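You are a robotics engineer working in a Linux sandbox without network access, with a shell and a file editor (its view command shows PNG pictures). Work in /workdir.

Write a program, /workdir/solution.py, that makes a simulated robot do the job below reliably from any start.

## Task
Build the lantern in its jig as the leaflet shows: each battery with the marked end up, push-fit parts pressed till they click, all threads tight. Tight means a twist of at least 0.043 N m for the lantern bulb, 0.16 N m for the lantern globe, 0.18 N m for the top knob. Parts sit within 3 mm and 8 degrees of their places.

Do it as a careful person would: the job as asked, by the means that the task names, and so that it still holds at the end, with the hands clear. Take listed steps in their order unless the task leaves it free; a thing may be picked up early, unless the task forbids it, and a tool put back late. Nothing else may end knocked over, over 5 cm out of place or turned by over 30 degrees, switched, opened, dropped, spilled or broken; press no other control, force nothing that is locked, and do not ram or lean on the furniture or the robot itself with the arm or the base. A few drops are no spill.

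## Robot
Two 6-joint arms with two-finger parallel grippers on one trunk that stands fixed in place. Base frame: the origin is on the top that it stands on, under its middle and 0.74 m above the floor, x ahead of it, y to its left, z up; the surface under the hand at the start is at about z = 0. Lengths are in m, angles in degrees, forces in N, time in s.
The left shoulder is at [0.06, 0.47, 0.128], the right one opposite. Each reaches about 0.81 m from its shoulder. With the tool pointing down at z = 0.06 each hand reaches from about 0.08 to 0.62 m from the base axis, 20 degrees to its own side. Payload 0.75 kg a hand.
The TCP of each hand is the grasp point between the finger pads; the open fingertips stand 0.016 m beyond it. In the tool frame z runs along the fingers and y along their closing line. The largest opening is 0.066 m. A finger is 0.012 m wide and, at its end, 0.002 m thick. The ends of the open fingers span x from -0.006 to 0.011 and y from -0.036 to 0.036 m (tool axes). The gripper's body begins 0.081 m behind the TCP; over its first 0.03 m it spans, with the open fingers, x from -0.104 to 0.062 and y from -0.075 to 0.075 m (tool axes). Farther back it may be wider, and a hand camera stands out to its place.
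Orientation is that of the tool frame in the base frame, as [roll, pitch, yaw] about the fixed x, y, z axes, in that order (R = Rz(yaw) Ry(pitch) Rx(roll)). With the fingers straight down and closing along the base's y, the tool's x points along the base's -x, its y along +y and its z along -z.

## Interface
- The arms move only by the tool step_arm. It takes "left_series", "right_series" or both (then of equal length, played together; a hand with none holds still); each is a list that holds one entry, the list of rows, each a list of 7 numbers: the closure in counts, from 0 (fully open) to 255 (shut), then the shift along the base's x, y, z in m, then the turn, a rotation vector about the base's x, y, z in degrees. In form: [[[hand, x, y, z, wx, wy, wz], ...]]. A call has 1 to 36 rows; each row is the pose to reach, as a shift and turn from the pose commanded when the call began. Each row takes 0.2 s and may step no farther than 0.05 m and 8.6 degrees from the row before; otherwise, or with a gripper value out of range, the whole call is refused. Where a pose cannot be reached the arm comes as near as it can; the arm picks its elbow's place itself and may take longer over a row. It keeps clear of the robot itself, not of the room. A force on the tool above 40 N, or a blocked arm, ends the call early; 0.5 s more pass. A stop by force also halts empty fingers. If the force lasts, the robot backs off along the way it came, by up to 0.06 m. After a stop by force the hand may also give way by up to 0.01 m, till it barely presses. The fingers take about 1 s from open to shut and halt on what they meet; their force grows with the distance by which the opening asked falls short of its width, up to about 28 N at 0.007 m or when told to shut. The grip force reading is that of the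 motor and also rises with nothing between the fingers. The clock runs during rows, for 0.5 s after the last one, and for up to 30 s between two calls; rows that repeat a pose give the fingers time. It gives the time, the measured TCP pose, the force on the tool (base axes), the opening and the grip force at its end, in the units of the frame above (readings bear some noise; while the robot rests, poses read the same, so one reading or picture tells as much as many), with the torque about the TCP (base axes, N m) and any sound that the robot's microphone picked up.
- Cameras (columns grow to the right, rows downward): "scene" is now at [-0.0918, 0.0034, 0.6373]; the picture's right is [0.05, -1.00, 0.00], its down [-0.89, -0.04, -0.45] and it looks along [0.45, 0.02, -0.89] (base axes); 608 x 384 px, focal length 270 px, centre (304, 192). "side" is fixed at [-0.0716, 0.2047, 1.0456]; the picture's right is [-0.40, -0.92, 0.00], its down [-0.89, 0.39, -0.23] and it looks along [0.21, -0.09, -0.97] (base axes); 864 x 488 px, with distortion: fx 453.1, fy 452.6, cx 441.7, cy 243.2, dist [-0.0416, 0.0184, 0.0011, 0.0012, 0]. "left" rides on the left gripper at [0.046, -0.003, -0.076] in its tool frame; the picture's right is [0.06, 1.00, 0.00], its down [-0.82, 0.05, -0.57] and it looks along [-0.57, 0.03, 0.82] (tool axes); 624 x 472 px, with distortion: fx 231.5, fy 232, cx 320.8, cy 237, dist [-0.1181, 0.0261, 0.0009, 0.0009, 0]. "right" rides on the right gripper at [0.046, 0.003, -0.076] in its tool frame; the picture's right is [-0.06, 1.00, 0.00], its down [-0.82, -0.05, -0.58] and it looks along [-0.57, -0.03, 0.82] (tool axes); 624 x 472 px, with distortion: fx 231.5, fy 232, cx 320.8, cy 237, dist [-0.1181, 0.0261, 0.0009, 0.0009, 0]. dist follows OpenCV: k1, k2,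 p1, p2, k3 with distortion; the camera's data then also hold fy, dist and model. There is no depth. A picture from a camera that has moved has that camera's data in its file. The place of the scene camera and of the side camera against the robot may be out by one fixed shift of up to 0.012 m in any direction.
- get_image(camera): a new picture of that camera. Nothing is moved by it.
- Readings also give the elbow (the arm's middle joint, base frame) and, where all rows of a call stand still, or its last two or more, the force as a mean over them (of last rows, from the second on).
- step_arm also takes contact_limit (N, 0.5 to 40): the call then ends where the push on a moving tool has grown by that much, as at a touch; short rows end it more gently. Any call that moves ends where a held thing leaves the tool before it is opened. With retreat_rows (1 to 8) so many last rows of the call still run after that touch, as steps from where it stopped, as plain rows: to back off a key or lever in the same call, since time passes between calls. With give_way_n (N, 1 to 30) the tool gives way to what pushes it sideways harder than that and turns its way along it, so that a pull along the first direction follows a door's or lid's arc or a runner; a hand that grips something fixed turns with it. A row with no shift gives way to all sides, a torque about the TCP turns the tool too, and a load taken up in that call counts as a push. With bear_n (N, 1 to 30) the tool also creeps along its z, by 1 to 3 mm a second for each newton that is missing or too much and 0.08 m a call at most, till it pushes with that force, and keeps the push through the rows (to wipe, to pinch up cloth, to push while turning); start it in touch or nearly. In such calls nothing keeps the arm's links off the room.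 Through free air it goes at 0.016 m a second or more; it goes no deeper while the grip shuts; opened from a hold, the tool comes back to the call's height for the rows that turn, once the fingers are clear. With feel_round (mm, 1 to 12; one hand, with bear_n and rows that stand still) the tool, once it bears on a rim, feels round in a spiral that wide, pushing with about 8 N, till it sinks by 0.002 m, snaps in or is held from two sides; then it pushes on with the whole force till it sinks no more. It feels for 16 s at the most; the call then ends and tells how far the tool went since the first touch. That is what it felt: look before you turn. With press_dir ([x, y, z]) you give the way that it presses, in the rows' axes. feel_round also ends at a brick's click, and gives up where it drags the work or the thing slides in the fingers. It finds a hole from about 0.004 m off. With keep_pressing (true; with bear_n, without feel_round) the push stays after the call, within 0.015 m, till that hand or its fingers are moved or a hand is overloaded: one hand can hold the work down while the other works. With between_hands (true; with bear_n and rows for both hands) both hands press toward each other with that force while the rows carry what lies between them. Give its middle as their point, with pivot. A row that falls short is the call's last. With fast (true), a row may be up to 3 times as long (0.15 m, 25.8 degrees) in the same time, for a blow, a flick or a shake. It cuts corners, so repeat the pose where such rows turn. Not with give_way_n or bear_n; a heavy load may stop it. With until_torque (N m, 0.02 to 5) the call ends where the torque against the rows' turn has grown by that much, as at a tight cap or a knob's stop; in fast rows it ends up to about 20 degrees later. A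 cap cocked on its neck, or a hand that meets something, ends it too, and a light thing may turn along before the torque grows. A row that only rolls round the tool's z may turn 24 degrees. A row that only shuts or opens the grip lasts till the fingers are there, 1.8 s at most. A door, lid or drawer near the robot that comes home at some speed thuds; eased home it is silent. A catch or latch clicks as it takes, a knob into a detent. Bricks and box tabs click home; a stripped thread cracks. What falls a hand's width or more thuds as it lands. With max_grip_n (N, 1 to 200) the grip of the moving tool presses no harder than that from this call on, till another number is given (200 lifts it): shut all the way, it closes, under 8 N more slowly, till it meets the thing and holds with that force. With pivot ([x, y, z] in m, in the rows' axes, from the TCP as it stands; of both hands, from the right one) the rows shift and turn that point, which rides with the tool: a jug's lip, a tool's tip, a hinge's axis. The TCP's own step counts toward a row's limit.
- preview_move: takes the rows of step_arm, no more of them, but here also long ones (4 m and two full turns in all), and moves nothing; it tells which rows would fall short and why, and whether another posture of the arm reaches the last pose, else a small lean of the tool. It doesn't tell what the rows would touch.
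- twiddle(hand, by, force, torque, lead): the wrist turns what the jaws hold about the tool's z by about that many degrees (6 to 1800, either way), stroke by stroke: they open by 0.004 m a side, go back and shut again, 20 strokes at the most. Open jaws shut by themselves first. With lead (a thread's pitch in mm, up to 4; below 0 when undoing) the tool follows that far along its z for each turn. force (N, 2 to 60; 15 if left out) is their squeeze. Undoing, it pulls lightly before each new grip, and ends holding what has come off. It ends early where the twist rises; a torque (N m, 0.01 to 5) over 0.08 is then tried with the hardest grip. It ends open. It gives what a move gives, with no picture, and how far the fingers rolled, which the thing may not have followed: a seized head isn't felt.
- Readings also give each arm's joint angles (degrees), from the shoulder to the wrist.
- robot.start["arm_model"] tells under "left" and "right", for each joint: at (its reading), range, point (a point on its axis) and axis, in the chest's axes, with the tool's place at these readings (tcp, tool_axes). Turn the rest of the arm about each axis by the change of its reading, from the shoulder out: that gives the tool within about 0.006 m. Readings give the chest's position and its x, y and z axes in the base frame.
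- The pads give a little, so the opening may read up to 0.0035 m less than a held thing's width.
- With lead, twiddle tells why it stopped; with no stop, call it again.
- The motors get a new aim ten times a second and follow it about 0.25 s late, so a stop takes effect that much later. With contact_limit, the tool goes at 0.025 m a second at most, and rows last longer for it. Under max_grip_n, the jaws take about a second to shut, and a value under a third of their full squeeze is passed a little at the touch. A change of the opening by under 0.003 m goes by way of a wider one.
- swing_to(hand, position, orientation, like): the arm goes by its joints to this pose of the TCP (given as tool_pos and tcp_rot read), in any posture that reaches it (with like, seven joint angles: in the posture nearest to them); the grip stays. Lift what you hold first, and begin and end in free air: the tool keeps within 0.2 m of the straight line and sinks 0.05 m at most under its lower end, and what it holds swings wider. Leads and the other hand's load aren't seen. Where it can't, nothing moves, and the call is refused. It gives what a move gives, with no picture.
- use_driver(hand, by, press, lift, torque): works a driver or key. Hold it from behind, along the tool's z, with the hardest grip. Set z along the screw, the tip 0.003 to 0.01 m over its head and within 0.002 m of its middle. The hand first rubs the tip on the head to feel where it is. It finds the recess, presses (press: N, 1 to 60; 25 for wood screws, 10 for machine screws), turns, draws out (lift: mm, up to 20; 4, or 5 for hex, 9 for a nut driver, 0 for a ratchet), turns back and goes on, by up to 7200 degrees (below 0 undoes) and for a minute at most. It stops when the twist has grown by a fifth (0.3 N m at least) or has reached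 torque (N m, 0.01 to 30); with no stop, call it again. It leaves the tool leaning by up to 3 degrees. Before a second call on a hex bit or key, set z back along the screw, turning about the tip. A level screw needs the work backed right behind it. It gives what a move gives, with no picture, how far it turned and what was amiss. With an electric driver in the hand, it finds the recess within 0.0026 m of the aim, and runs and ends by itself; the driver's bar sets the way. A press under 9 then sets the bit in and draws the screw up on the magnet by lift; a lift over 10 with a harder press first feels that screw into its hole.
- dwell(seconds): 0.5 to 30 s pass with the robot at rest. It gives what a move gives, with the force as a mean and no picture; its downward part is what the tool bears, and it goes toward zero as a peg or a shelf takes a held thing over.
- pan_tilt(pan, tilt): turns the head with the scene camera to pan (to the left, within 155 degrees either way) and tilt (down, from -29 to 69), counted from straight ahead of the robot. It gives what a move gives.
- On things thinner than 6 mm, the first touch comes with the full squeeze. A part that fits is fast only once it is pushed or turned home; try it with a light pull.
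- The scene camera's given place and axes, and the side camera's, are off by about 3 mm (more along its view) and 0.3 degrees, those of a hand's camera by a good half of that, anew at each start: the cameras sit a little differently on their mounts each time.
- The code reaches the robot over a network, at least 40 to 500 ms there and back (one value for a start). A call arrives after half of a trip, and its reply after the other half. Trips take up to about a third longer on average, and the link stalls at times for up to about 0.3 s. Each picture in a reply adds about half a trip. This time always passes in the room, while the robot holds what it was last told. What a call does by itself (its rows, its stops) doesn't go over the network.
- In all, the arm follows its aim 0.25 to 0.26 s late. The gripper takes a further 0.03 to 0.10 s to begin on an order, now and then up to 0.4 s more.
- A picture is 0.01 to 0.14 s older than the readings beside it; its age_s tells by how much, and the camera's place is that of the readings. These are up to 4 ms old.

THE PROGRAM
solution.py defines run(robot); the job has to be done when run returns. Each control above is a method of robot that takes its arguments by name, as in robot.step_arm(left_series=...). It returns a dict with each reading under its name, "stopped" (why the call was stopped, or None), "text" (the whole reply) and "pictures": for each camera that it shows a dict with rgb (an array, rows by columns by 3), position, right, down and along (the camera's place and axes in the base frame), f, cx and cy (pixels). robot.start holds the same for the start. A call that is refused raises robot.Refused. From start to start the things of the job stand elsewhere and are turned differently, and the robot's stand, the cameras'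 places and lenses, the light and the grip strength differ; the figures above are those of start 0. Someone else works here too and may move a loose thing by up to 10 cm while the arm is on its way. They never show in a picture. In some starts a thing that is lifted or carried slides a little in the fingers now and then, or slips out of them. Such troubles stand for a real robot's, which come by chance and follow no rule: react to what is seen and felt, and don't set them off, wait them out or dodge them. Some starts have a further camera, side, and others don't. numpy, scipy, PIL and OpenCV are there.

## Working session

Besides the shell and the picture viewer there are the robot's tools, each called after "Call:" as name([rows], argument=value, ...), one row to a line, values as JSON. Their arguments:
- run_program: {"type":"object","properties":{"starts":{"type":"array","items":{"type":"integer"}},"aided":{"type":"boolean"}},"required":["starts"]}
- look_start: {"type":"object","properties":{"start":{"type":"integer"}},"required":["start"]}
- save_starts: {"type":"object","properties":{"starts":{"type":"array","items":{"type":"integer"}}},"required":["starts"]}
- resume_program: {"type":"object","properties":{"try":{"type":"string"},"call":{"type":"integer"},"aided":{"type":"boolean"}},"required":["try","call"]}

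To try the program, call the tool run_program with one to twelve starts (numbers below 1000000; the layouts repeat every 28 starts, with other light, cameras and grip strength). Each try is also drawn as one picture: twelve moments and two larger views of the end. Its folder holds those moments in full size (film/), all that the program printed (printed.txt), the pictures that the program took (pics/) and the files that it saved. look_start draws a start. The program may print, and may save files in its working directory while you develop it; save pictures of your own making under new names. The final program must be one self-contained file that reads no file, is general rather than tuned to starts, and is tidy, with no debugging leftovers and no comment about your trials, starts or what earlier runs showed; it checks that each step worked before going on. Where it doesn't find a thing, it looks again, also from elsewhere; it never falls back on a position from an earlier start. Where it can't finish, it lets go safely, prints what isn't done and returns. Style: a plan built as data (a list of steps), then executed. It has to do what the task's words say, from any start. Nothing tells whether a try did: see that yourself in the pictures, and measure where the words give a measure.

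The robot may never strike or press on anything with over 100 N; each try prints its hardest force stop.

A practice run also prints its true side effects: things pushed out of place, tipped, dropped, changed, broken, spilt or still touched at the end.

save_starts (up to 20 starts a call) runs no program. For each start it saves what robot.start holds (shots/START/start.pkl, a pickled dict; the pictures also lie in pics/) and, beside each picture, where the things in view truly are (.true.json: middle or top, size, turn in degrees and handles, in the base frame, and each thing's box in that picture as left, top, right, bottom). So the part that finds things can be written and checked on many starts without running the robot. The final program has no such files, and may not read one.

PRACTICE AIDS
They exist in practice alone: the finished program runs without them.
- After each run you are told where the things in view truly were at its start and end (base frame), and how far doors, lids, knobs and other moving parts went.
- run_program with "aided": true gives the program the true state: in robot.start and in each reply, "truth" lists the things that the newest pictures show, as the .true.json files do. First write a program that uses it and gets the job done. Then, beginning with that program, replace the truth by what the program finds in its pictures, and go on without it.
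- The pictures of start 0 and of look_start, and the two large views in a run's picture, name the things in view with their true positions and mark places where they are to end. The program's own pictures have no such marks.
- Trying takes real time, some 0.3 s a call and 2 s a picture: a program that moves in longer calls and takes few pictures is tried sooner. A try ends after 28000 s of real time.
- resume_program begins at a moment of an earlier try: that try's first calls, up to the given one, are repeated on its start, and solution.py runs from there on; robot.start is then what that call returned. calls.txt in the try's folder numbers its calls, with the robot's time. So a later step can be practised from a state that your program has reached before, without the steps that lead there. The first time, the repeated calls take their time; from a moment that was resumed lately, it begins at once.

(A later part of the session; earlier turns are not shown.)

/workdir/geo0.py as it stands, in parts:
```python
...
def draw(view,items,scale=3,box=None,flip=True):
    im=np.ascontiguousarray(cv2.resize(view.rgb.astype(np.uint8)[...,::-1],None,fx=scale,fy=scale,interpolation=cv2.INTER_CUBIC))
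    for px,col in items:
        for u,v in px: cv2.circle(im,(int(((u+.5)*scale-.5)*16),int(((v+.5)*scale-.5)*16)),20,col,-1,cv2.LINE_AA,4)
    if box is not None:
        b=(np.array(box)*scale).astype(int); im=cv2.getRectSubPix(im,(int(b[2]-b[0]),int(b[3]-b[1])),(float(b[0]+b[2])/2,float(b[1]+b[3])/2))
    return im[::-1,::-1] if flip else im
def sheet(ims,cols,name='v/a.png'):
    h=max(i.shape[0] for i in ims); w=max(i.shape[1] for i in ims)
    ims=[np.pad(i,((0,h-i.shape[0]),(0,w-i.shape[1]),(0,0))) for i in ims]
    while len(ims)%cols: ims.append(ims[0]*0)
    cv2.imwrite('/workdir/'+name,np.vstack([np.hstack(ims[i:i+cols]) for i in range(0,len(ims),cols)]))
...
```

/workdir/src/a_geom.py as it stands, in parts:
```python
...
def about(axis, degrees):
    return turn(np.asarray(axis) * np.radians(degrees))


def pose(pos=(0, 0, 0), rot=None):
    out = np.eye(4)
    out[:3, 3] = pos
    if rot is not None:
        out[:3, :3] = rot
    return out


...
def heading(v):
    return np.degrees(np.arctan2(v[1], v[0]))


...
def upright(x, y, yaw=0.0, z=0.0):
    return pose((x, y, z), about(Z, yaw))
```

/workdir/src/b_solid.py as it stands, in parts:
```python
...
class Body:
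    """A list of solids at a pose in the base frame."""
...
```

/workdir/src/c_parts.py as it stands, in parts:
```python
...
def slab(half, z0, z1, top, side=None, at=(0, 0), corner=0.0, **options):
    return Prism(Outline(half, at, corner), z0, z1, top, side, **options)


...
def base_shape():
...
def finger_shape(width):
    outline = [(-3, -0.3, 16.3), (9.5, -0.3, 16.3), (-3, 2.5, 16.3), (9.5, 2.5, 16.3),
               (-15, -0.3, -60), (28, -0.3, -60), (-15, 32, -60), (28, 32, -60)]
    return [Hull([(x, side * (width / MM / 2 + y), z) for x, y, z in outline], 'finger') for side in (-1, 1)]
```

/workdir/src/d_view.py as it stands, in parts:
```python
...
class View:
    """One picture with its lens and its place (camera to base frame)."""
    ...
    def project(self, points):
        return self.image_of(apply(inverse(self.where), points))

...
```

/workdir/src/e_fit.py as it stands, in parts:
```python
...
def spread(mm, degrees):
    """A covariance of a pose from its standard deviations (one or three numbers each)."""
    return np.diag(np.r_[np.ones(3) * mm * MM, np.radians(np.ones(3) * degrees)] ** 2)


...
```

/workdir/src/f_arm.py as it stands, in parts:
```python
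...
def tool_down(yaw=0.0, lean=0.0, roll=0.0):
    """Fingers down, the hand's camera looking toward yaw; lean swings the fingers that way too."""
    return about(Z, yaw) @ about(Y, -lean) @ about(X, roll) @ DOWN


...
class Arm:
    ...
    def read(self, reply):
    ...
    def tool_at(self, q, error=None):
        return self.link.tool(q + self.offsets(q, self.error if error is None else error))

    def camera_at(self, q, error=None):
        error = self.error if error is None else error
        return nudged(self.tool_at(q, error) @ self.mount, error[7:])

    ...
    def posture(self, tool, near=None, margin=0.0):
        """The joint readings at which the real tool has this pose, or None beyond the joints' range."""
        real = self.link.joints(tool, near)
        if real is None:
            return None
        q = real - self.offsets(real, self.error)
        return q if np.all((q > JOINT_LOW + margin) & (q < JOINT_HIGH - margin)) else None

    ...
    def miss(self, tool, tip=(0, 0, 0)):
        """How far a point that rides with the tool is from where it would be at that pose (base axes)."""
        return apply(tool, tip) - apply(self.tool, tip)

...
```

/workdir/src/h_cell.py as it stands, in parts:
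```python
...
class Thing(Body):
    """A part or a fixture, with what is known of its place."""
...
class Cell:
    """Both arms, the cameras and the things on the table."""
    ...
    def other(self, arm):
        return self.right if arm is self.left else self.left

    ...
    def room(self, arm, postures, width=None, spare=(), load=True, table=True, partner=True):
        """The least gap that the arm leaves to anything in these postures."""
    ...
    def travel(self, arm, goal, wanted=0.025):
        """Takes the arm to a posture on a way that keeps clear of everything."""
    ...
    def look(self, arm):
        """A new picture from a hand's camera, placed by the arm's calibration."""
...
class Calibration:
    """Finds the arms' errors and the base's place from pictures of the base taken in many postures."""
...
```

```bash
cd /workdir; cat geo0.py build.py vw.py; cat solution.py | head -80; ls runs v | head -80
```

```text
import sys,pickle,copy,time
import glob
for f in sorted(glob.glob('/workdir/src/[a-y]_*.py')): exec(compile(open(f).read(),f,'exec'))
np.set_printoptions(precision=2,suppress=True,linewidth=200)
def tool_pose(r,h): return pose(r[h+'_tool_pos'],Rotation.from_euler('xyz',r[h+'_tcp_rot'],degrees=True).as_matrix())
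def fingers(w):
    out=[]
    for s in (-1,1):
        h=w*500
        out.append(Hull([(x,s*(h+y),z) for x,y,z in [(-6.5,-.3,16.5),(11.5,-.3,16.5),(-6.5,3,16.5),(11.5,3,16.5),(-22,-.3,-45),(17,-.3,-45),(-22,26,-45),(17,26,-45)]],'finger'))
    return out
def draw(view,items,scale=3,box=None,flip=True):
    im=np.ascontiguousarray(cv2.resize(view.rgb.astype(np.uint8)[...,::-1],None,fx=scale,fy=scale,interpolation=cv2.INTER_CUBIC))
    for px,col in items:
        for u,v in px: cv2.circle(im,(int(((u+.5)*scale-.5)*16),int(((v+.5)*scale-.5)*16)),20,col,-1,cv2.LINE_AA,4)
    if box is not None:
        b=(np.array(box)*scale).astype(int); im=cv2.getRectSubPix(im,(int(b[2]-b[0]),int(b[3]-b[1])),(float(b[0]+b[2])/2,float(b[1]+b[3])/2))
    return im[::-1,::-1] if flip else im
def sheet(ims,cols,name='v/a.png'):
    h=max(i.shape[0] for i in ims); w=max(i.shape[1] for i in ims)
    ims=[np.pad(i,((0,h-i.shape[0]),(0,w-i.shape[1]),(0,0))) for i in ims]
    while len(ims)%cols: ims.append(ims[0]*0)
    cv2.imwrite('/workdir/'+name,np.vstack([np.hstack(ims[i:i+cols]) for i in range(0,len(ims),cols)]))
from scipy.optimize import least_squares
def fit_one(view,body,others=(),reaches=(8,5,3,2),shift=30,prior=(0.02,0.1)):
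    """move the body only (6 dof)"""
    b0=body.where.copy()
    if shift:
        e=Edges(view,body,others); s,sc=e.best_shift(shift)
        c=apply(body.where,e.points.mean(0)); px=view.project(c); d=np.linalg.norm(c-view.eye)
        Rr=swing(view.rays(px),view.rays(px+s))
        body.where=pose(view.eye)@pose(rot=Rr)@pose(-view.eye)@body.where
    b0=body.where.copy()
    for reach in reaches:
        e=Edges(view,body,others); off,w=e.search(reach); tgt=e.pixels+off[:,None]*e.normals
        def f(x):
            T=nudged(b0,x); return np.r_[w*((view.project(apply(T,e.points))-tgt)*e.normals).sum(1),x[:3]/prior[0],x[3:]/prior[1]]
        s=least_squares(f,gap(b0,body.where),loss='cauchy',f_scale=reach/5,x_scale=[1e-3]*3+[1e-2]*3)
        body.where=nudged(b0,s.x)
    return e,tgt,w,s.fun[:-6]
def geofit(fn,P,free,views,poses,others,reaches=(5,3,2,2),fixrot=None,verbose=True):
    """fn(P)->solids ; poses per view are free"""
    P=dict(P)
    for reach in reaches:
        H=np.zeros((len(free)+6*len(views),)*2); obs=[]
        for k,v in enumerate(views):
            b=Body(fn(P),poses[k]); full=b.edges(v.eye)[0]
            e=Edges(v,b,others[k]); off,w=e.search(reach); tgt=e.pixels+off[:,None]*e.normals
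            idx=[np.argmin(((full-p)**2).sum(1)) for p in e.points]
            dP=[]
            for n in free:
                Q=dict(P); Q[n]+=0.01; dP.append((Body(fn(Q),poses[k]).edges(v.eye)[0][idx]-e.points)/0.01)
            obs.append((e,tgt,w,np.array(dP)))
        x=np.zeros(len(H))
        for it in range(6):
            H[:]=0; g=np.zeros(len(H)); allr=[]
            for k,(v,(e,tgt,w,dP)) in enumerate(zip(views,obs)):
                ii=np.r_[np.arange(len(free)),len(free)+6*k+np.arange(6)]
                def f(y): return ((v.project(apply(nudged(poses[k],y[-6:]),e.points+np.tensordot(y[:-6],dP,1)))-tgt)*e.normals).sum(1)
                y=x[ii]; r=f(y); J=np.array([(f(y+1e-6*np.eye(len(y))[j])-r)/1e-6 for j in range(len(y))]).T
                ww=w/(1+(r/(0.25*reach))**2); H[np.ix_(ii,ii)]+=J.T@(J*ww[:,None]); g[ii]+=J.T@(ww*r); allr.append(r[w>0.5])
            lam=np.r_[np.full(len(free),0.05),np.tile([1/0.01**2]*3+[fixrot or 1/0.1**2]*3,len(views))]
            x-=np.linalg.solve(H+np.diag(lam),g+lam*x)
        for j,n in enumerate(free): P[n]+=x[j]
        for k in range(len(views)): poses[k]=nudged(poses[k],x[len(free)+6*k:][:6])
    sd=np.sqrt(np.diag(np.linalg.inv(H+np.diag(lam))))*0.4
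    if verbose: print(' '.join('%s=%.2f(%.2f)'%(n,P[n],sd[j]) for j,n in enumerate(free)),' med res %.2f'%np.median(abs(np.concatenate(allr))))
    return P
def show(view,body,others=(),reach=2,scale=3,pad=12,size=None):
    e=Edges(view,body,others); off,w=e.search(reach)
    box=np.r_[e.pixels.min(0)-pad,e.pixels.max(0)+pad]
    if size: scale=size/(box[2:]-box[:2]).max()
    good=(w>0.5)&(abs(off)<0.8)
    return draw(view,[(e.pixels[good],(255,0,255)),(e.pixels[~good],(0,0,255))],scale,box)
def load_views(run,tag=None):
    L,M,st=pickle.load(open(f'/workdir/runs/{run}/log.pkl','rb')); out=[]
    for t,c,r,p in L:
        if tag and t!=tag: continue
        v=View(p['pictures'][c]); v.cam=c; v.r=r; v.tag=t
        if c in('left','right'):
            v.tool=tool_pose(r,c); v.others=[Body(fingers(r[c+'_grip_width']),v.tool)]
        else: v.others=[]
        out.append(v)
    return out,st
import sys,glob,os
def build(extra=None,out='/workdir/solution.py'):
    s=''.join(open(f).read() for f in sorted(glob.glob('/workdir/src/[a-y]_*.py')))
    s+=open(extra).read() if extra else open('/workdir/src/z_run.py').read()
    compile(s,out,'exec'); open(out,'w').write(s); print('built',len(s.split('\n')),'lines')
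if __name__=='__main__': build(*sys.argv[1:])
import sys, cv2, numpy as np
def crop(src,dst,box=None,s=3,rot=0):
    im=cv2.imread(src)
    if box: im=im[box[1]:box[3],box[0]:box[2]]
    im=cv2.resize(im,None,fx=s,fy=s,interpolation=cv2.INTER_CUBIC)
    if rot==180: im=im[::-1,::-1]
    cv2.imwrite(dst,im)
if __name__=='__main__':
    a=sys.argv
    box=list(map(int,a[4:8])) if len(a)>7 else None
    crop(a[1],a[2],box,float(a[3]),int(a[8]) if len(a)>8 else 0)
import sys; sys.path.insert(0,'/workdir')
from dev import *
def run(robot):
    t0=time.time()
    d=Dev(robot); m=d.move; look=d.look
    m('right',[0.35,-0.35,0.3],D)
    for (x,y,z,p,yaw,roll) in [(0.29,0.12,0.2,0,0,0),(0.29,0.12,0.11,0,0,0),(0.29,0.12,0.11,0,-45,0),(0.29,0.12,0.11,0,-90,0),(0.29,0.12,0.11,0,-135,0),(0.29,0.12,0.11,0,-180,0),(0.29,0.12,0.11,0,-90,0),(0.29,0.12,0.11,0,0,0),(0.29,0.12,0.11,0,45,0),(0.29,0.12,0.11,0,90,0),(0.29,0.12,0.2,0,0,0),(0.29,0.12,0.28,0,0,0),(0.29,0.12,0.2,0,-90,0),
        (0.29,0.12,0.12,-25,0,0),(0.29,0.12,0.12,-25,-60,0),(0.29,0.12,0.12,-45,-60,0),(0.29,0.12,0.12,20,-60,0),(0.29,0.12,0.12,0,-60,25),(0.29,0.12,0.12,0,-60,-25),
        (0.2,0.2,0.2,0,-45,0),(0.2,0.04,0.2,0,0,0),(0.38,0.06,0.2,0,0,0),(0.38,0.2,0.2,0,0,0),(0.2,0.3,0.2,0,-60,0)]:
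        look('left','base',x,y,z,p,yaw,roll=roll,up=0)
    # small moves
    p=np.array([0.29,0.12,0.15]); m('left',p,Z(-56)*D)
    for ax in range(3):
        for k in [1,2,3,4,6,8,12,16,14,12,10,8,4,0,-4,0]:
            q=p.copy(); q[ax]+=k*0.001; m('left',q)
        d.pic('left','base')
    for yaw in (0,-70,-140): look('left','cover',0.39,0.28,0.125,yaw=yaw)
    look('left','cover',0.345,0.33,0.10,pitch=-30,yaw=-45)
    for yaw in (0,-70): look('left','hood',0.311,0.433,0.055,yaw=yaw)
    look('left','hood',0.30,0.433,0.045,pitch=-30)
    look('left','disc',0.083,0.28,0.05,yaw=-80)
    look('left','disc',0.083,0.28,0.04,yaw=-160,pitch=-20)
    look('left','globe',0.153,0.065,0.16,yaw=-60)
    look('left','globe',0.153,0.065,0.16,yaw=-110,pitch=-30)
    m('left',[0.3,0.4,0.25],D)
    m('left',[0.6,0.1,0.25],D)
    d.save(); print(time.time()-t0)
runs:
002_start1
004_start0
005_start0
006_start0
006_start28

v:
a.png
b.png
base.pkl
k_006_start0.pkl
k_006_start28.pkl
lay0.png
lay1.png
lay2.png
lay3.png
lay4.png
lay5.png
lay6.png
```

View /workdir/start0/pics/000_side.png

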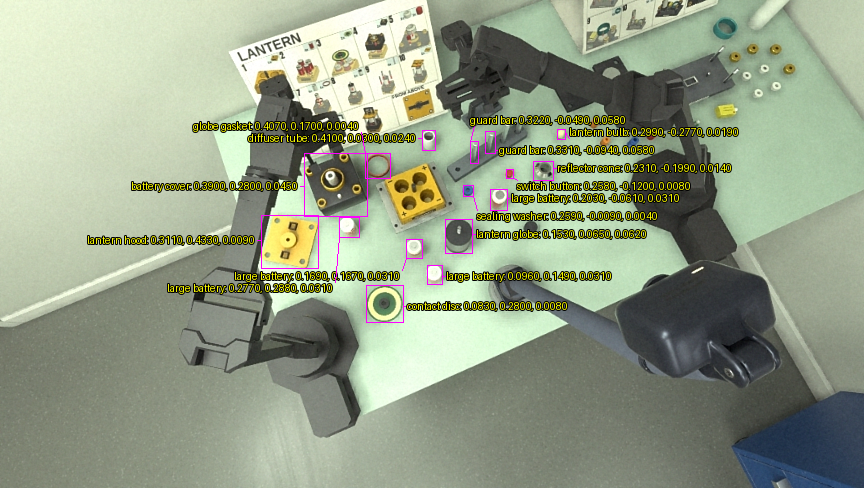

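View /workdir/v/lay0.png

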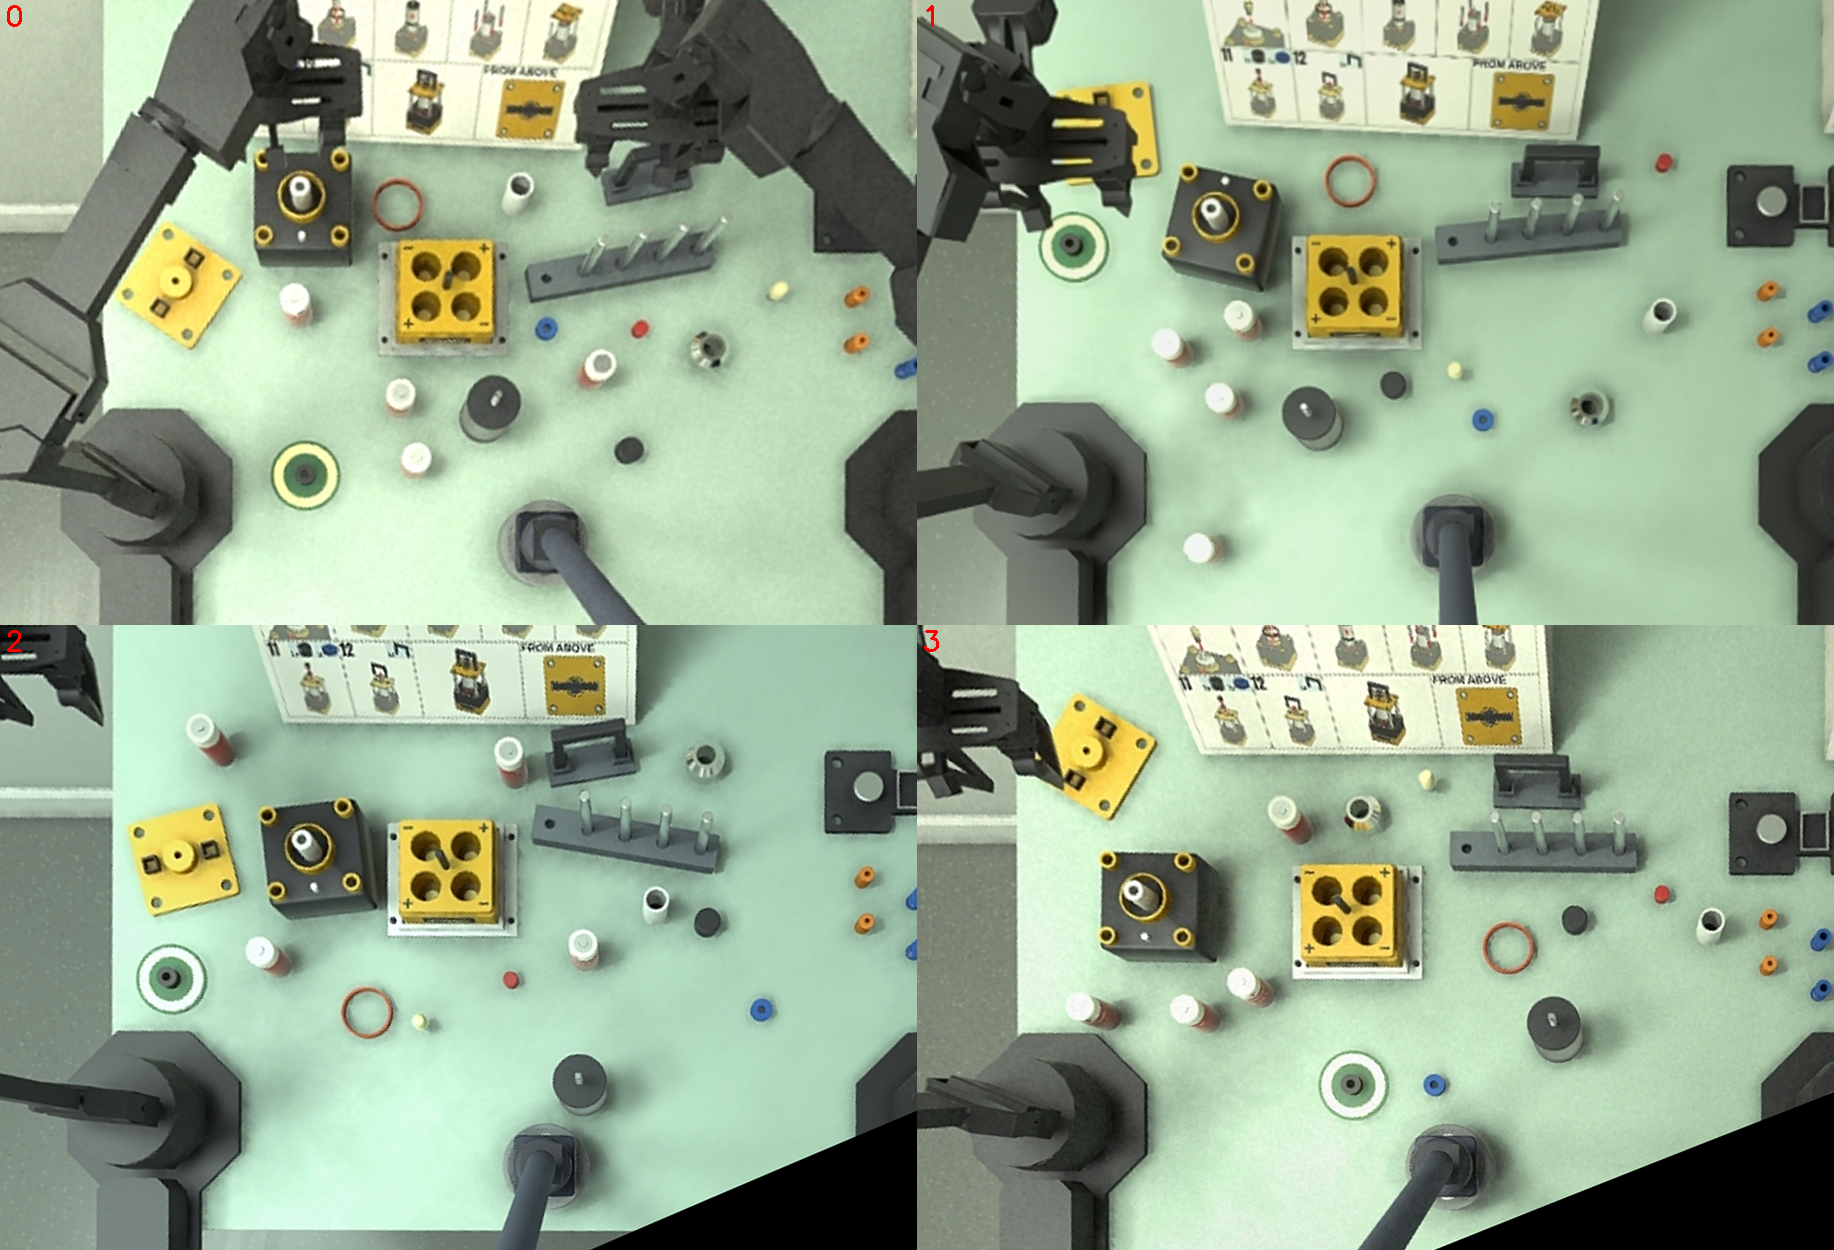

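```bash
cd /workdir; cat ortho0.py | head -50; python3 -c "
import json,glob
for f in sorted(glob.glob('shots/0/pics/*.true.json')):
    d=json.load(open(f)); print(f,[k for k in d])
    for t in d['things']: print('  ',t['name'],t['centre'],t.get('yaw'))
    break
"; ls shots/0/pics; cat dev.py
```

```text
import pickle,json,numpy as np,cv2
def proj(p,P):
    P=np.asarray(P,float)
    d=P-p['position']
    z=d@p['along']; x=(d@p['right'])/z; y=(d@p['down'])/z
    if 'dist' in p:
        k1,k2,p1,p2,k3=p['dist']; r2=x*x+y*y
        s=1+k1*r2+k2*r2*r2+k3*r2**3
        x,y=x*s+2*p1*x*y+p2*(r2+2*x*x), y*s+p1*(r2+2*y*y)+2*p2*x*y
    return np.stack([p['cx']+p['f']*x,p['cy']+p.get('fy',p['f'])*y],-1)
def ortho(p,x0,x1,y0,y1,res,z=0):
    xs=np.arange(x1,x0,-res); ys=np.arange(y1,y0,-res)
    X,Y=np.meshgrid(xs,ys,indexing='ij')
    uv=proj(p,np.stack([X,Y,np.full_like(X,z)],-1)).astype(np.float32)
    return cv2.remap(p['rgb'],uv[...,0],uv[...,1],cv2.INTER_CUBIC)
if __name__=='__main__':
  for g in range(7):
    ims=[]
    for s in range(g*4,g*4+4):
        d=pickle.load(open(f'shots/{s}/start.pkl','rb'))
        im=ortho(d['pictures']['side'],-0.1,0.65,-0.45,0.65,0.0012)
        im=np.ascontiguousarray(im)
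        cv2.putText(im,str(s),(5,25),0,0.9,(255,0,0),2)
        ims.append(im)
    cv2.imwrite(f'v/lay{g}.png',np.vstack([np.hstack(ims[:2]),np.hstack(ims[2:])])[...,::-1])
shots/0/pics/000_left.true.json ['time_s', 'things']
   large battery [0.203, -0.061, 0.031] 83.0
   large battery [0.096, 0.149, 0.031] 46.0
   large battery [0.169, 0.167, 0.031] 113.0
   large battery [0.277, 0.288, 0.031] -63.0
   contact disc [0.083, 0.28, 0.008] 47.0
   reflector cone [0.231, -0.199, 0.014] 151.0
   diffuser tube [0.41, 0.03, 0.024] -138.0
   globe gasket [0.407, 0.17, 0.004] 115.0
   lantern hood [0.311, 0.433, 0.009] 146.0
   sealing washer [0.259, -0.009, 0.004] -105.0
   battery cover [0.39, 0.28, 0.045] -90.0
   switch button [0.258, -0.12, 0.008] 47.0
   lantern bulb [0.299, -0.277, 0.019] 102.0
   lantern globe [0.153, 0.065, 0.062] 131.0
   guard bar [0.322, -0.049, 0.058] -79.0
   guard bar [0.331, -0.094, 0.058] -79.0
000_left.json
000_left.png
000_left.true.json
000_right.json
000_right.png
000_right.true.json
000_scene.json
000_scene.png
000_scene.true.json
000_side.json
000_side.png
000_side.true.json
import numpy as np, pickle, time
from scipy.spatial.transform import Rotation as Ro
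def R(rpy): return Ro.from_euler('xyz',rpy,degrees=True)
D=R([180,0,180])
def X(a): return Ro.from_euler('x',a,degrees=True)
def Y(a): return Ro.from_euler('y',a,degrees=True)
def Z(a): return Ro.from_euler('z',a,degrees=True)
class Dev:
    def __init__(s,robot):
        s.robot=robot; st=robot.start; s.r=st
        s.cmd={h:(np.array(st[h+'_tool_pos']),R(st[h+'_tcp_rot'])) for h in ('left','right')}
        s.log=[]; s.moves=[]; s.g={'left':0,'right':0}
    def move(s,h,p,rot=None,g=None,hold=0,step=0.04,**kw):
        p0,r0=s.cmd[h]
        if rot is None: rot=r0
        if g is None: g=s.g[h]
        s.g[h]=g
        d=np.array(p)-p0; w=(rot*r0.inv()).as_rotvec(degrees=True)
        n=int(max(np.linalg.norm(d)/step,np.linalg.norm(w)/8))+1
        rows=[[g,*(d*(i+1)/n),*(w*(i+1)/n)] for i in range(n)]
        rows+= [rows[-1]]*hold
        t=time.time()
        r=s.robot.step_arm(**{h+'_series':[rows]},**kw)
        s.cmd[h]=(np.array(p),rot)
        extra=[l for l in r['text'].split('\n') if not l.startswith(('clock','left_','right_','chest','head','left joints','right joints'))]
        if extra or r['stopped']: print(p,r['stopped'],extra)
        if 'commanded pose is now' in r['text']: s.cmd[h]=(np.array(r[h+'_tool_pos']),R(r[h+'_tcp_rot']))
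        s.moves.append((h,np.array(p),rot.as_matrix(),{k:v for k,v in r.items() if k!='truth'},time.time()-t,len(rows)))
        s.r=r
        return r
    def pic(s,c,tag=''):
        r=s.robot.get_image(camera=c)
        s.log.append((tag,c,s.r,r))
    def look(s,h,tag,x,y,z,pitch=0,yaw=0,up=0.17,roll=0):
        p=s.cmd[h][0]
        if p[2]<up and np.hypot(p[0]-x,p[1]-y)>0.03: s.move(h,[p[0],p[1],up])
        rot=Z(yaw)*Y(pitch)*X(roll)*D
        if z<up and s.cmd[h][0][2]>=up: s.move(h,[x,y,up],rot)
        s.move(h,[x,y,z],rot,hold=1); s.pic(h,tag)
    def save(s):
        pickle.dump((s.log,s.moves,s.robot.start),open('log.pkl','wb'))
```

```bash
cd /workdir; mkdir -p x; cat > x/common.py <<'EOF'

import pickle, time
np.set_printoptions(precision=2, suppress=True, linewidth=200)
ROUGH = {'large battery': [rod(16.5,0,61,'red')], 'contact disc': [rod(42,0,4,'green'), rod(12,0,15,'black')],
 'reflector cone': [rod(22.5,0,27,'steel')], 'diffuser tube': [rod(14.5,0,48,'white')], 'globe gasket': [rod(30,0,8,'orange')],
 'lantern hood': [slab((56,56),0,6,'yellow'), slab((9,42),0,18,'black')], 'sealing washer': [rod(13,0,8,'blue')],
 'battery cover': [slab((56,56),0,72,'black'), rod(12,0,89,'white')], 'switch button': [rod(9,0,15,'red')],
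 'lantern bulb': [rod(8.5,0,37,'cream')], 'lantern globe': [rod(30,0,124,'glass')], 'guard bar': [rod(6,0,110,'steel')]}
CAL = {'left': [(-.05,-.05,.16,0,0,0),(0,.2,.24,-45,45,25),(-.1,.05,.16,45,45,0),(.15,.2,.24,0,25,-25),(-.1,0,.16,90,45,0),(-.2,.15,.24,0,45,25),(0,.1,.16,0,45,0),(-.1,.2,.24,0,45,-25)],
 'right': [(-.05,-.1,.24,0,25,25),(-.1,-.1,.16,-45,45,0),(.1,-.25,.24,45,45,0),(-.05,-.2,.24,45,45,-25),(0,-.15,.24,-90,-25,25),(-.05,-.05,.16,0,45,0),(.1,-.25,.24,0,45,25),(-.15,-.2,.24,45,25,-25)]}
LOG = []
def keep(view, tag):
    LOG.append(dict(tag=tag, arm=view.arm.name, q=view.q, rgb=view.rgb.astype(np.uint8), focal=view.focal, centre=view.centre, dist=view.dist,
                    width=view.arm.width, where=view.where, qs={a.name: a.q for a in CELL.arms}, widths={a.name: a.width for a in CELL.arms}))
def dump(cell):
    pickle.dump(dict(log=LOG, start={k: v for k, v in cell.robot.start.items()}, errors={a.name: a.error for a in cell.arms}), open('log.pkl', 'wb'))
def park(cell, arm):
    az = 10 * np.sign(arm.link.shoulder[1])
    cell.travel(arm, arm.posture(pose(arm.link.shoulder * [1, 1, 0] + about(Z, az) @ (0.3, 0, 0.25), tool_down(az))))
def start0(robot):
    global CELL
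    CELL = cell = Cell(robot)
    for t in robot.start['truth']:
        cell.things.append(Thing(t['name'], ROUGH[t['name']], upright(*t['centre'][:2], t['yaw'] + 90 * (t['name'] == 'lantern hood') * 0)))
    cell.things += [Thing('guard bar', ROUGH['guard bar'], upright(0.34, -0.138)), Thing('guard bar', ROUGH['guard bar'], upright(0.349, -0.183)),
                    Thing('knob', [rod(15, 0, 22, 'black')], upright(0.11, -0.105)),
                    Thing('handle', [slab((15, 55), 0, 85, 'black')], upright(0.425, -0.12, 15)),
                    Thing('rack', [slab((17, 115), 0, 22, 'slate')], upright(0.331, -0.094, 11))]
    base = Thing('base', base_shape(), upright(0.31, 0.11))
    cell.things.append(base)
    cell.fixtures.append(Body([slab((20, 270), 0, 300, 'white')], pose((0.495, 0.13, 0), about(Y, 15))))
    return cell, base
def calibrate(cell, base):
    cal = Calibration(cell, base)
    for arm in cell.arms:
        park(cell, cell.other(arm))
        az = heading(base.where[:3, 3] - arm.link.shoulder)
        for dx, dy, z, yaw, lean, roll in CAL[arm.name]:
            for up in (0, 0.02, 0.04, 0.06, 0.08):
                q = arm.posture(pose(base.where[:3, 3] * [1, 1, 0] + (dx, dy, z + up), tool_down(az + yaw, lean, roll)))
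                if q is not None and cell.room(arm, [q]) > 0.03: break
            else:
                print('skip', arm.name, dx, dy); continue
            t0 = time.process_time(); cell.travel(arm, q); t1 = time.process_time()
            view = cell.look(arm); keep(view, 'cal')
            ok = cal.add(view)
            print(arm.name, up, ok, 'qerr', np.degrees(arm.q - q), 'err', np.degrees(arm.error[:7]), arm.error[7:10] / MM, base.where[:3, 3] / MM, np.round(cal.misfits, 1)[-3:], 'cpu %.1f %.1f' % (t1 - t0, time.process_time() - t1))
    return cal
EOF
cat > x/cal1.py <<'EOF'

def shots(cell, thing, tag, height, count):
    target = thing.where[:3, 3] + (0, 0, height)
    arm = cell.left if target[1] > -0.02 else cell.right
    park(cell, cell.other(arm))
    az = heading(target - arm.link.shoulder)
    done = 0
    for yaw, lean in ((0, -30), (0, 20), (-70, 10), (70, 10), (140, -10), (-140, -10), (30, 0), (-30, 0), (0, 0)):
        for back in (0.012, 0.02, 0.03, 0.04, 0.05, 0.06, 0.08, 0.1):
            rot = tool_down(az + yaw, lean)
            q = arm.posture(pose(target - rot @ (np.array([-0.57, 0, 0.82]) * back + [-0.004, 0, 0.0]), rot), margin=0.03)
            if q is not None and cell.room(arm, [q]) > 0.010: break
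        else: continue
        try:
            cell.travel(arm, q, 0.02)
        except Trouble as e:
            print(tag, e); continue
        keep(cell.look(arm), tag); done += 1
        print(tag, arm.name, yaw, lean, back, 'miss', arm.miss(arm.tool_at(q)) / MM)
        if done == count: break

def run(robot):
    cell, base = start0(robot)
    try:
        cal = calibrate(cell, base)
        by = {t.kind: t for t in cell.things}
        for tag, h, n in (('large battery', .05, 3), ('contact disc', .01, 4), ('lantern hood', .012, 5), ('battery cover', .075, 6), ('globe gasket', .005, 3), ('diffuser tube', .035, 3),
                          ('sealing washer', .005, 3), ('lantern globe', .1, 4), ('base', .06, 3), ('switch button', .01, 3), ('reflector cone', .02, 4), ('lantern bulb', .025, 4), ('knob', .015, 3),
                          ('guard bar', .08, 3), ('rack', .02, 3), ('handle', .06, 5)):
            shots(cell, by[tag], tag, h, n)
    finally:
        dump(cell)
EOF
cat > build.py <<'EOF'
import sys,glob,os
def build(*extra,out='/workdir/solution.py'):
    s=''.join(open(f).read() for f in sorted(glob.glob('/workdir/src/[a-y]_*.py')))
    for f in extra or ['/workdir/src/z_run.py']: s+=open(f).read()
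    compile(s,out,'exec'); open(out,'w').write(s); print('built',len(s.split('\n')),'lines')
if __name__=='__main__': build(*sys.argv[1:])
EOF
python3 build.py x/common.py x/cal1.py
python3 - <<'EOF'
import pickle
L,M,st=pickle.load(open('/workdir/runs/006_start0/log.pkl','rb'))
print(type(st.get('truth')), st.get('truth') and st['truth'][0])
EOF
```

```text
built 996 lines
<class 'NoneType'> None
```

Call:
run_program(starts=[0], aided=true)

```text
start 0: the program ran to its end; ended at 369 s after 192 calls; force stops 0; side effects: none; picture: runs/007_start0/film.png
truly, at the start (base frame, m): large battery middle [0.203, -0.061, 0.031], turned 83.0 degrees; large battery middle [0.096, 0.149, 0.031], turned 46.0 degrees; large battery middle [0.169, 0.167, 0.031], turned 113.0 degrees; large battery middle [0.277, 0.288, 0.031], turned -63.0 degrees; contact disc middle [0.083, 0.28, 0.008], turned 47.0 degrees; reflector cone middle [0.231, -0.199, 0.014], turned 151.0 degrees; diffuser tube middle [0.41, 0.03, 0.024], turned -138.0 degrees; globe gasket middle [0.407, 0.17, 0.004], turned 115.0 degrees; lantern hood middle [0.311, 0.433, 0.009], turned 146.0 degrees; sealing washer middle [0.259, -0.009, 0.004], turned -105.0 degrees; battery cover middle [0.39, 0.28, 0.045], turned -90.0 degrees; switch button middle [0.258, -0.12, 0.008], turned 47.0 degrees; lantern bulb middle [0.299, -0.277, 0.019], turned 102.0 degrees; lantern globe middle [0.153, 0.065, 0.062], turned 131.0 degrees; guard bar middle [0.322, -0.049, 0.058], turned -79.0 degrees; guard bar middle [0.331, -0.094, 0.058], turned -79.0 degrees
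truly, at the end (base frame, m): large battery middle [0.203, -0.061, 0.031], turned 83.0 degrees; large battery middle [0.096, 0.149, 0.031], turned 46.0 degrees; large battery middle [0.169, 0.167, 0.031], turned 113.0 degrees; large battery middle [0.277, 0.288, 0.031], turned -63.0 degrees; contact disc middle [0.083, 0.28, 0.008], turned 47.0 degrees; reflector cone middle [0.231, -0.199, 0.014], turned 151.0 degrees; diffuser tube middle [0.41, 0.03, 0.024], turned -138.0 degrees; globe gasket middle [0.407, 0.17, 0.004], turned 115.0 degrees; lantern hood middle [0.311, 0.433, 0.009], turned 146.0 degrees; sealing washer middle [0.259, -0.009, 0.004], turned -105.0 degrees; battery cover middle [0.39, 0.28, 0.045], turned -90.0 degrees; switch button middle [0.258, -0.12, 0.008], turned 47.0 degrees; lantern bulb middle [0.299, -0.277, 0.019], turned 102.0 degrees; lantern globe middle [0.153, 0.065, 0.062], turned 131.0 degrees; guard bar middle [0.322, -0.049, 0.058], turned -79.0 degrees; guard bar middle [0.331, -0.094, 0.058], turned -79.0 degrees
33]
battery cover left 0 20 0.05 miss [ 5.34 -5.56  9.33]
battery cover left -70 10 0.04 miss [-1.17  0.25  1.88]
battery cover left 70 10 0.04 miss [ 0.56  1.39 -0.03]
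battery cover left 140 -10 0.03 miss [ 0.12  1.48 -0.26]
battery cover left -140 -10 0.03 miss [ 4.85 -3.35  7.92]
battery cover left 30 0 0.03 miss [ 1.37  1.02 -1.43]
globe gasket left 70 10 0.1 miss [-1.6   0.02  1.2 ]
globe gasket left 140 -10 0.05 miss [-0.54  1.56  0.69]
globe gasket left -140 -10 0.08 miss [ 4.82 -2.6   6.99]
diffuser tube left 0 20 0.012 miss [ 1.25 -1.41  0.06]
diffuser tube left 70 10 0.1 miss [ 1.13 -4.46  5.29]
diffuser tube left 30 0 0.06 miss [-0.55 -0.58  4.11]
sealing washer left -70 10 0.1 miss [-0.75  1.55 -1.17]
sealing washer left 140 -10 0.1 miss [-0.91  1.57 -4.88]
sealing washer left -140 -10 0.06 miss [-3.2  -1.03  0.1 ]
lantern globe left 0 20 0.04 miss [ 3.22 -3.18 -0.92]
lantern globe left -70 10 0.04 miss [-3.27  2.31  0.49]
lantern globe left 140 -10 0.05 miss [ 0.76  3.3  -1.08]
lantern globe left -140 -10 0.05 miss [ 0.89 -0.54  4.19]
base left 0 -30 0.02 miss [-2.26  1.15 -0.48]
base left 0 20 0.03 miss [ 1.69 -1.79  1.17]
base left -70 10 0.03 miss [-0.89 -0.69  1.7 ]
switch button right 0 -30 0.1 miss [5.2  1.16 1.49]
switch button right 0 20 0.04 miss [-1.29  3.25 -2.16]
switch button right 140 -10 0.02 miss [-4.17 -1.22  2.17]
reflector cone right 0 -30 0.08 miss [2.43 6.39 6.38]
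reflector cone right 0 20 0.02 miss [ 0.83  1.39 -2.79]
reflector cone right -70 10 0.012 miss [-0.62  0.19  9.39]
reflector cone right 70 10 0.012 miss [-5.91  2.88  2.29]
lantern bulb right 0 -30 0.08 miss [-2.22 -1.51  3.08]
lantern bulb right 0 20 0.012 miss [ 7.17  4.84 -0.47]
lantern bulb right -70 10 0.012 miss [-1.76 -1.93  4.1 ]
lantern bulb right 70 10 0.012 miss [0.55 5.8  4.86]
knob right 0 -30 0.08 miss [ 0.95 -3.35  4.33]
knob right 0 20 0.03 miss [ 0.51  2.29 -3.05]
knob right -70 10 0.02 miss [-1.25 -2.65  1.35]
guard bar right 0 -30 0.03 miss [-1.07  1.91  8.42]
guard bar right 0 20 0.012 miss [ 1.47  0.98 -3.08]
guard bar right -70 10 0.08 miss [-1.72 -3.12  2.43]
rack right 0 20 0.1 miss [1.85 7.06 4.32]
rack right -70 10 0.06 miss [-0.06 -2.42  3.35]
rack right 140 -10 0.08 miss [-2.34 -0.47  2.08]
handle right -70 10 0.1 miss [ 0.25 -7.55 -2.95]
handle right 70 10 0.08 miss [-4.24  1.17 -2.05]
handle right 140 -10 0.06 miss [-0.34 -2.59  2.04]
handle right -140 -10 0.06 miss [-3.32 -0.04 -0.18]
handle right 30 0 0.08 miss [-1.02  4.01  1.77]
```

```bash
cd /workdir; head -32 runs/007_start0/printed.txt; tail -3 runs/007_start0/calls.txt
```

```text
left 0 True qerr [-0.2   0.69  0.15  0.83 -0.56 -0.51] err [-0.11  0.11 -0.12 -0.95 -2.21  0.99  0.3 ] [-0.02  0.02  0.09] [306.81 116.81   0.01] [1.1] cpu 0.0 0.1
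left 0 True qerr [-0.78 -0.08 -0.77 -0.37  2.13  0.02] err [-0.02  0.07 -0.06 -0.83 -2.21  2.46  0.28] [-0.24 -0.46 -0.37] [303.56 117.82   0.07] [0.1 0.2] cpu 0.0 0.1
left 0 True qerr [ 1.28 -0.21  0.69 -0.74 -1.75  0.24] err [-0.01  0.15 -0.26 -1.01 -2.17  2.65  0.1 ] [-0.86 -0.85  0.29] [303.88 116.99  -0.18] [0.4 0.4 0.2] cpu 0.1 0.2
left 0.04 True qerr [-1.09  1.26 -0.82  1.1   0.9  -0.01] err [-0.02  0.13 -0.25 -0.99 -2.19  2.61  0.1 ] [-1.06 -0.86  0.3 ] [303.79 116.8   -0.16] [0.4 0.2 0.1] cpu 0.1 0.2
skip left -0.1 0
left 0 True qerr [ 1.3  -2.28  0.65 -1.01 -0.34 -0.65] err [-0.02  0.16 -0.25 -1.01 -2.22  2.59  0.07] [-0.98 -0.76  0.26] [304.01 116.66  -0.27] [0.2 0.2 0.2] cpu 0.0 0.1
left 0 True qerr [-1.85  1.05  0.62  3.17  0.41 -2.98] err [-0.    0.17 -0.3  -1.   -2.17  2.66  0.2 ] [-1.08 -1.03  0.7 ] [304.17 116.69  -0.74] [0.2 0.4 1.1] cpu 0.0 0.1
left 0 True qerr [-0.07 -0.13 -0.94 -1.7   0.29  2.34] err [ 0.    0.12 -0.28 -1.01 -2.17  2.67  0.19] [-0.9  -1.1   0.79] [304.27 116.86  -0.65] [0.4 1.2 0.4] cpu 0.0 0.2
right 0 True qerr [ 0.33  0.03  1.22  0.06 -0.61  0.28] err [ 0.45  0.27 -0.07 -1.63 -2.17 -2.51  0.3 ] [ 0.02 -0.05  0.17] [303.38 116.23  -0.64] [1.2 0.4 1. ] cpu 0.0 0.3
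skip right -0.1 -0.1
right 0 True qerr [-0.41  1.63 -1.72 -0.93  1.84  1.08] err [ 0.24  0.55 -0.46 -1.3  -1.66 -2.64  0.29] [-0.08  0.32 -0.03] [303.29 116.2   -0.72] [0.4 0.6 0.1] cpu 0.0 0.2
right 0 True qerr [-0.9  -1.26  0.54  1.35  0.83 -3.32] err [ 0.23  0.49 -0.32 -1.31 -1.79 -2.77  0.22] [-0.31  0.38 -0.07] [303.57 116.41  -0.78] [0.6 0.2 0.1] cpu 0.0 0.2
right 0 True qerr [ 1.46 -0.5   1.01 -3.1  -3.41  3.1 ] err [ 0.23  0.47 -0.32 -1.3  -1.78 -2.77  0.22] [-0.43  0.34 -0.05] [303.55 116.36  -0.75] [0.2 0.1 0.1] cpu 0.0 0.2
right 0 True qerr [-0.88  0.19  0.5   4.56  0.62 -4.63] err [ 0.39  0.32 -0.12 -1.5  -1.88 -2.48  0.1 ] [-0.38  0.69 -0.11] [302.74 115.83  -0.82] [0.2 0.2 0.4] cpu 0.0 0.2
right 0 True qerr [-0.53  1.25 -1.48 -1.56  1.47  2.71] err [ 0.39  0.37 -0.17 -1.51 -1.85 -2.48  0.07] [-0.43  0.94 -0.35] [302.78 115.84  -0.83] [0.2 0.4 0.1] cpu 0.0 0.2
right 0 True qerr [-0.44 -0.9   0.02  1.71 -0.61 -3.3 ] err [ 0.38  0.26 -0.12 -1.49 -1.8  -2.41  0.13] [0.01 0.64 0.04] [302.41 115.64  -0.76] [0.6 0.3 0.3] cpu 0.0 0.2
large battery left 0 -30 0.02 miss [ 2.91 -1.34 -0.37]
large battery left 0 20 0.012 miss [-0.06 -1.46 -4.81]
large battery left -70 10 0.08 miss [-1.43 -1.7   6.47]
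contact disc left 0 -30 0.04 miss [-1.2  -6.31  2.05]
contact disc left -70 10 0.03 miss [-2.41  3.08 -3.1 ]
contact disc left 70 10 0.03 miss [ 2.76  1.62 -1.82]
contact disc left 140 -10 0.08 miss [-1.09  3.5  -0.08]
lantern hood left 0 -30 0.04 miss [4.62 0.44 3.36]
lantern hood left 0 20 0.05 miss [-1.75  1.46 -6.66]
lantern hood left -70 10 0.05 miss [ 0.67 -1.16  6.78]
lantern hood left 70 10 0.04 miss [ 1.89  2.88 -0.16]
lantern hood left 140 -10 0.04 miss [-2.03  0.88 -1.33]
battery cover left 0 20 0.05 miss [ 5.34 -5.56  9.33]
battery cover left -70 10 0.04 miss [-1.17  0.25  1.88]
battery cover left 70 10 0.04 miss [ 0.56  1.39 -0.03]
battery cover left 140 -10 0.03 miss [ 0.12  1.48 -0.26]
190 367.4 s step_arm
191 368.8 s step_arm
192 368.8 s get_image
```

```bash
cd /workdir; cat >> geo0.py <<'EOF'

class FakeRobot:
    def __init__(s,start): s.start=start
def mkview(d):
    v=View(dict(rgb=d['rgb'],f=d['focal'][0],fy=d['focal'][1],cx=d['centre'][0]+.5,cy=d['centre'][1]+.5,dist=d['dist'],right=X,down=Y,along=Z,position=[0,0,0]))
    v.where=d['where']; v.tag=d['tag']; v.d=d
    return v
def load_log(run,tag=None):
    D=pickle.load(open(glob.glob(f'/workdir/runs/{run}*/log.pkl')[0],'rb')); cell=Cell(FakeRobot(D['start']))
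    for a in cell.arms: a.error=D['errors'][a.name]
    out=[]
    for d in D['log']:
        if tag and d['tag']!=tag: continue
        v=mkview(d)
        if d['arm'] in ('left','right'):
            v.arm=getattr(cell,d['arm']); v.q=d['q']; v.where=v.arm.camera_at(v.q); v.tool=v.arm.tool_at(v.q)
            v.tools={a.name:a.tool_at(d['qs'][a.name]) for a in cell.arms}
            v.others=[Body(finger_shape(d['widths'][n]),t) for n,t in v.tools.items()]
        else: v.others=[]
        v.doubt=spread(.5,.2); out.append(v)
    return out,cell,D
def crop_at(v,p,half,size=450,items=()):
    c=v.project(np.array(p)); r=half*v.focal[0]/np.linalg.norm(np.array(p)-v.eye)
    return cv2.resize(draw(v,items,size/2/r,np.r_[c-r,c+r]),(size,size))
EOF
cat > t.py <<'EOF'
from geo0 import *
V,cell,D=load_log('007')
T={t['name']:t for t in D['start']['truth']}
ims=[]
for tag,h in (('battery cover',.085),('lantern hood',.075)):
    for v in V:
        if v.tag==tag: ims.append(crop_at(v,T[tag]['centre']+np.array([0,0,.02*(tag=='battery cover')]),h,600))
sheet(ims[:6],3,'v/a.png'); sheet(ims[6:],3,'v/b.png')
EOF
python3 t.py
```

```text
(no output)
```

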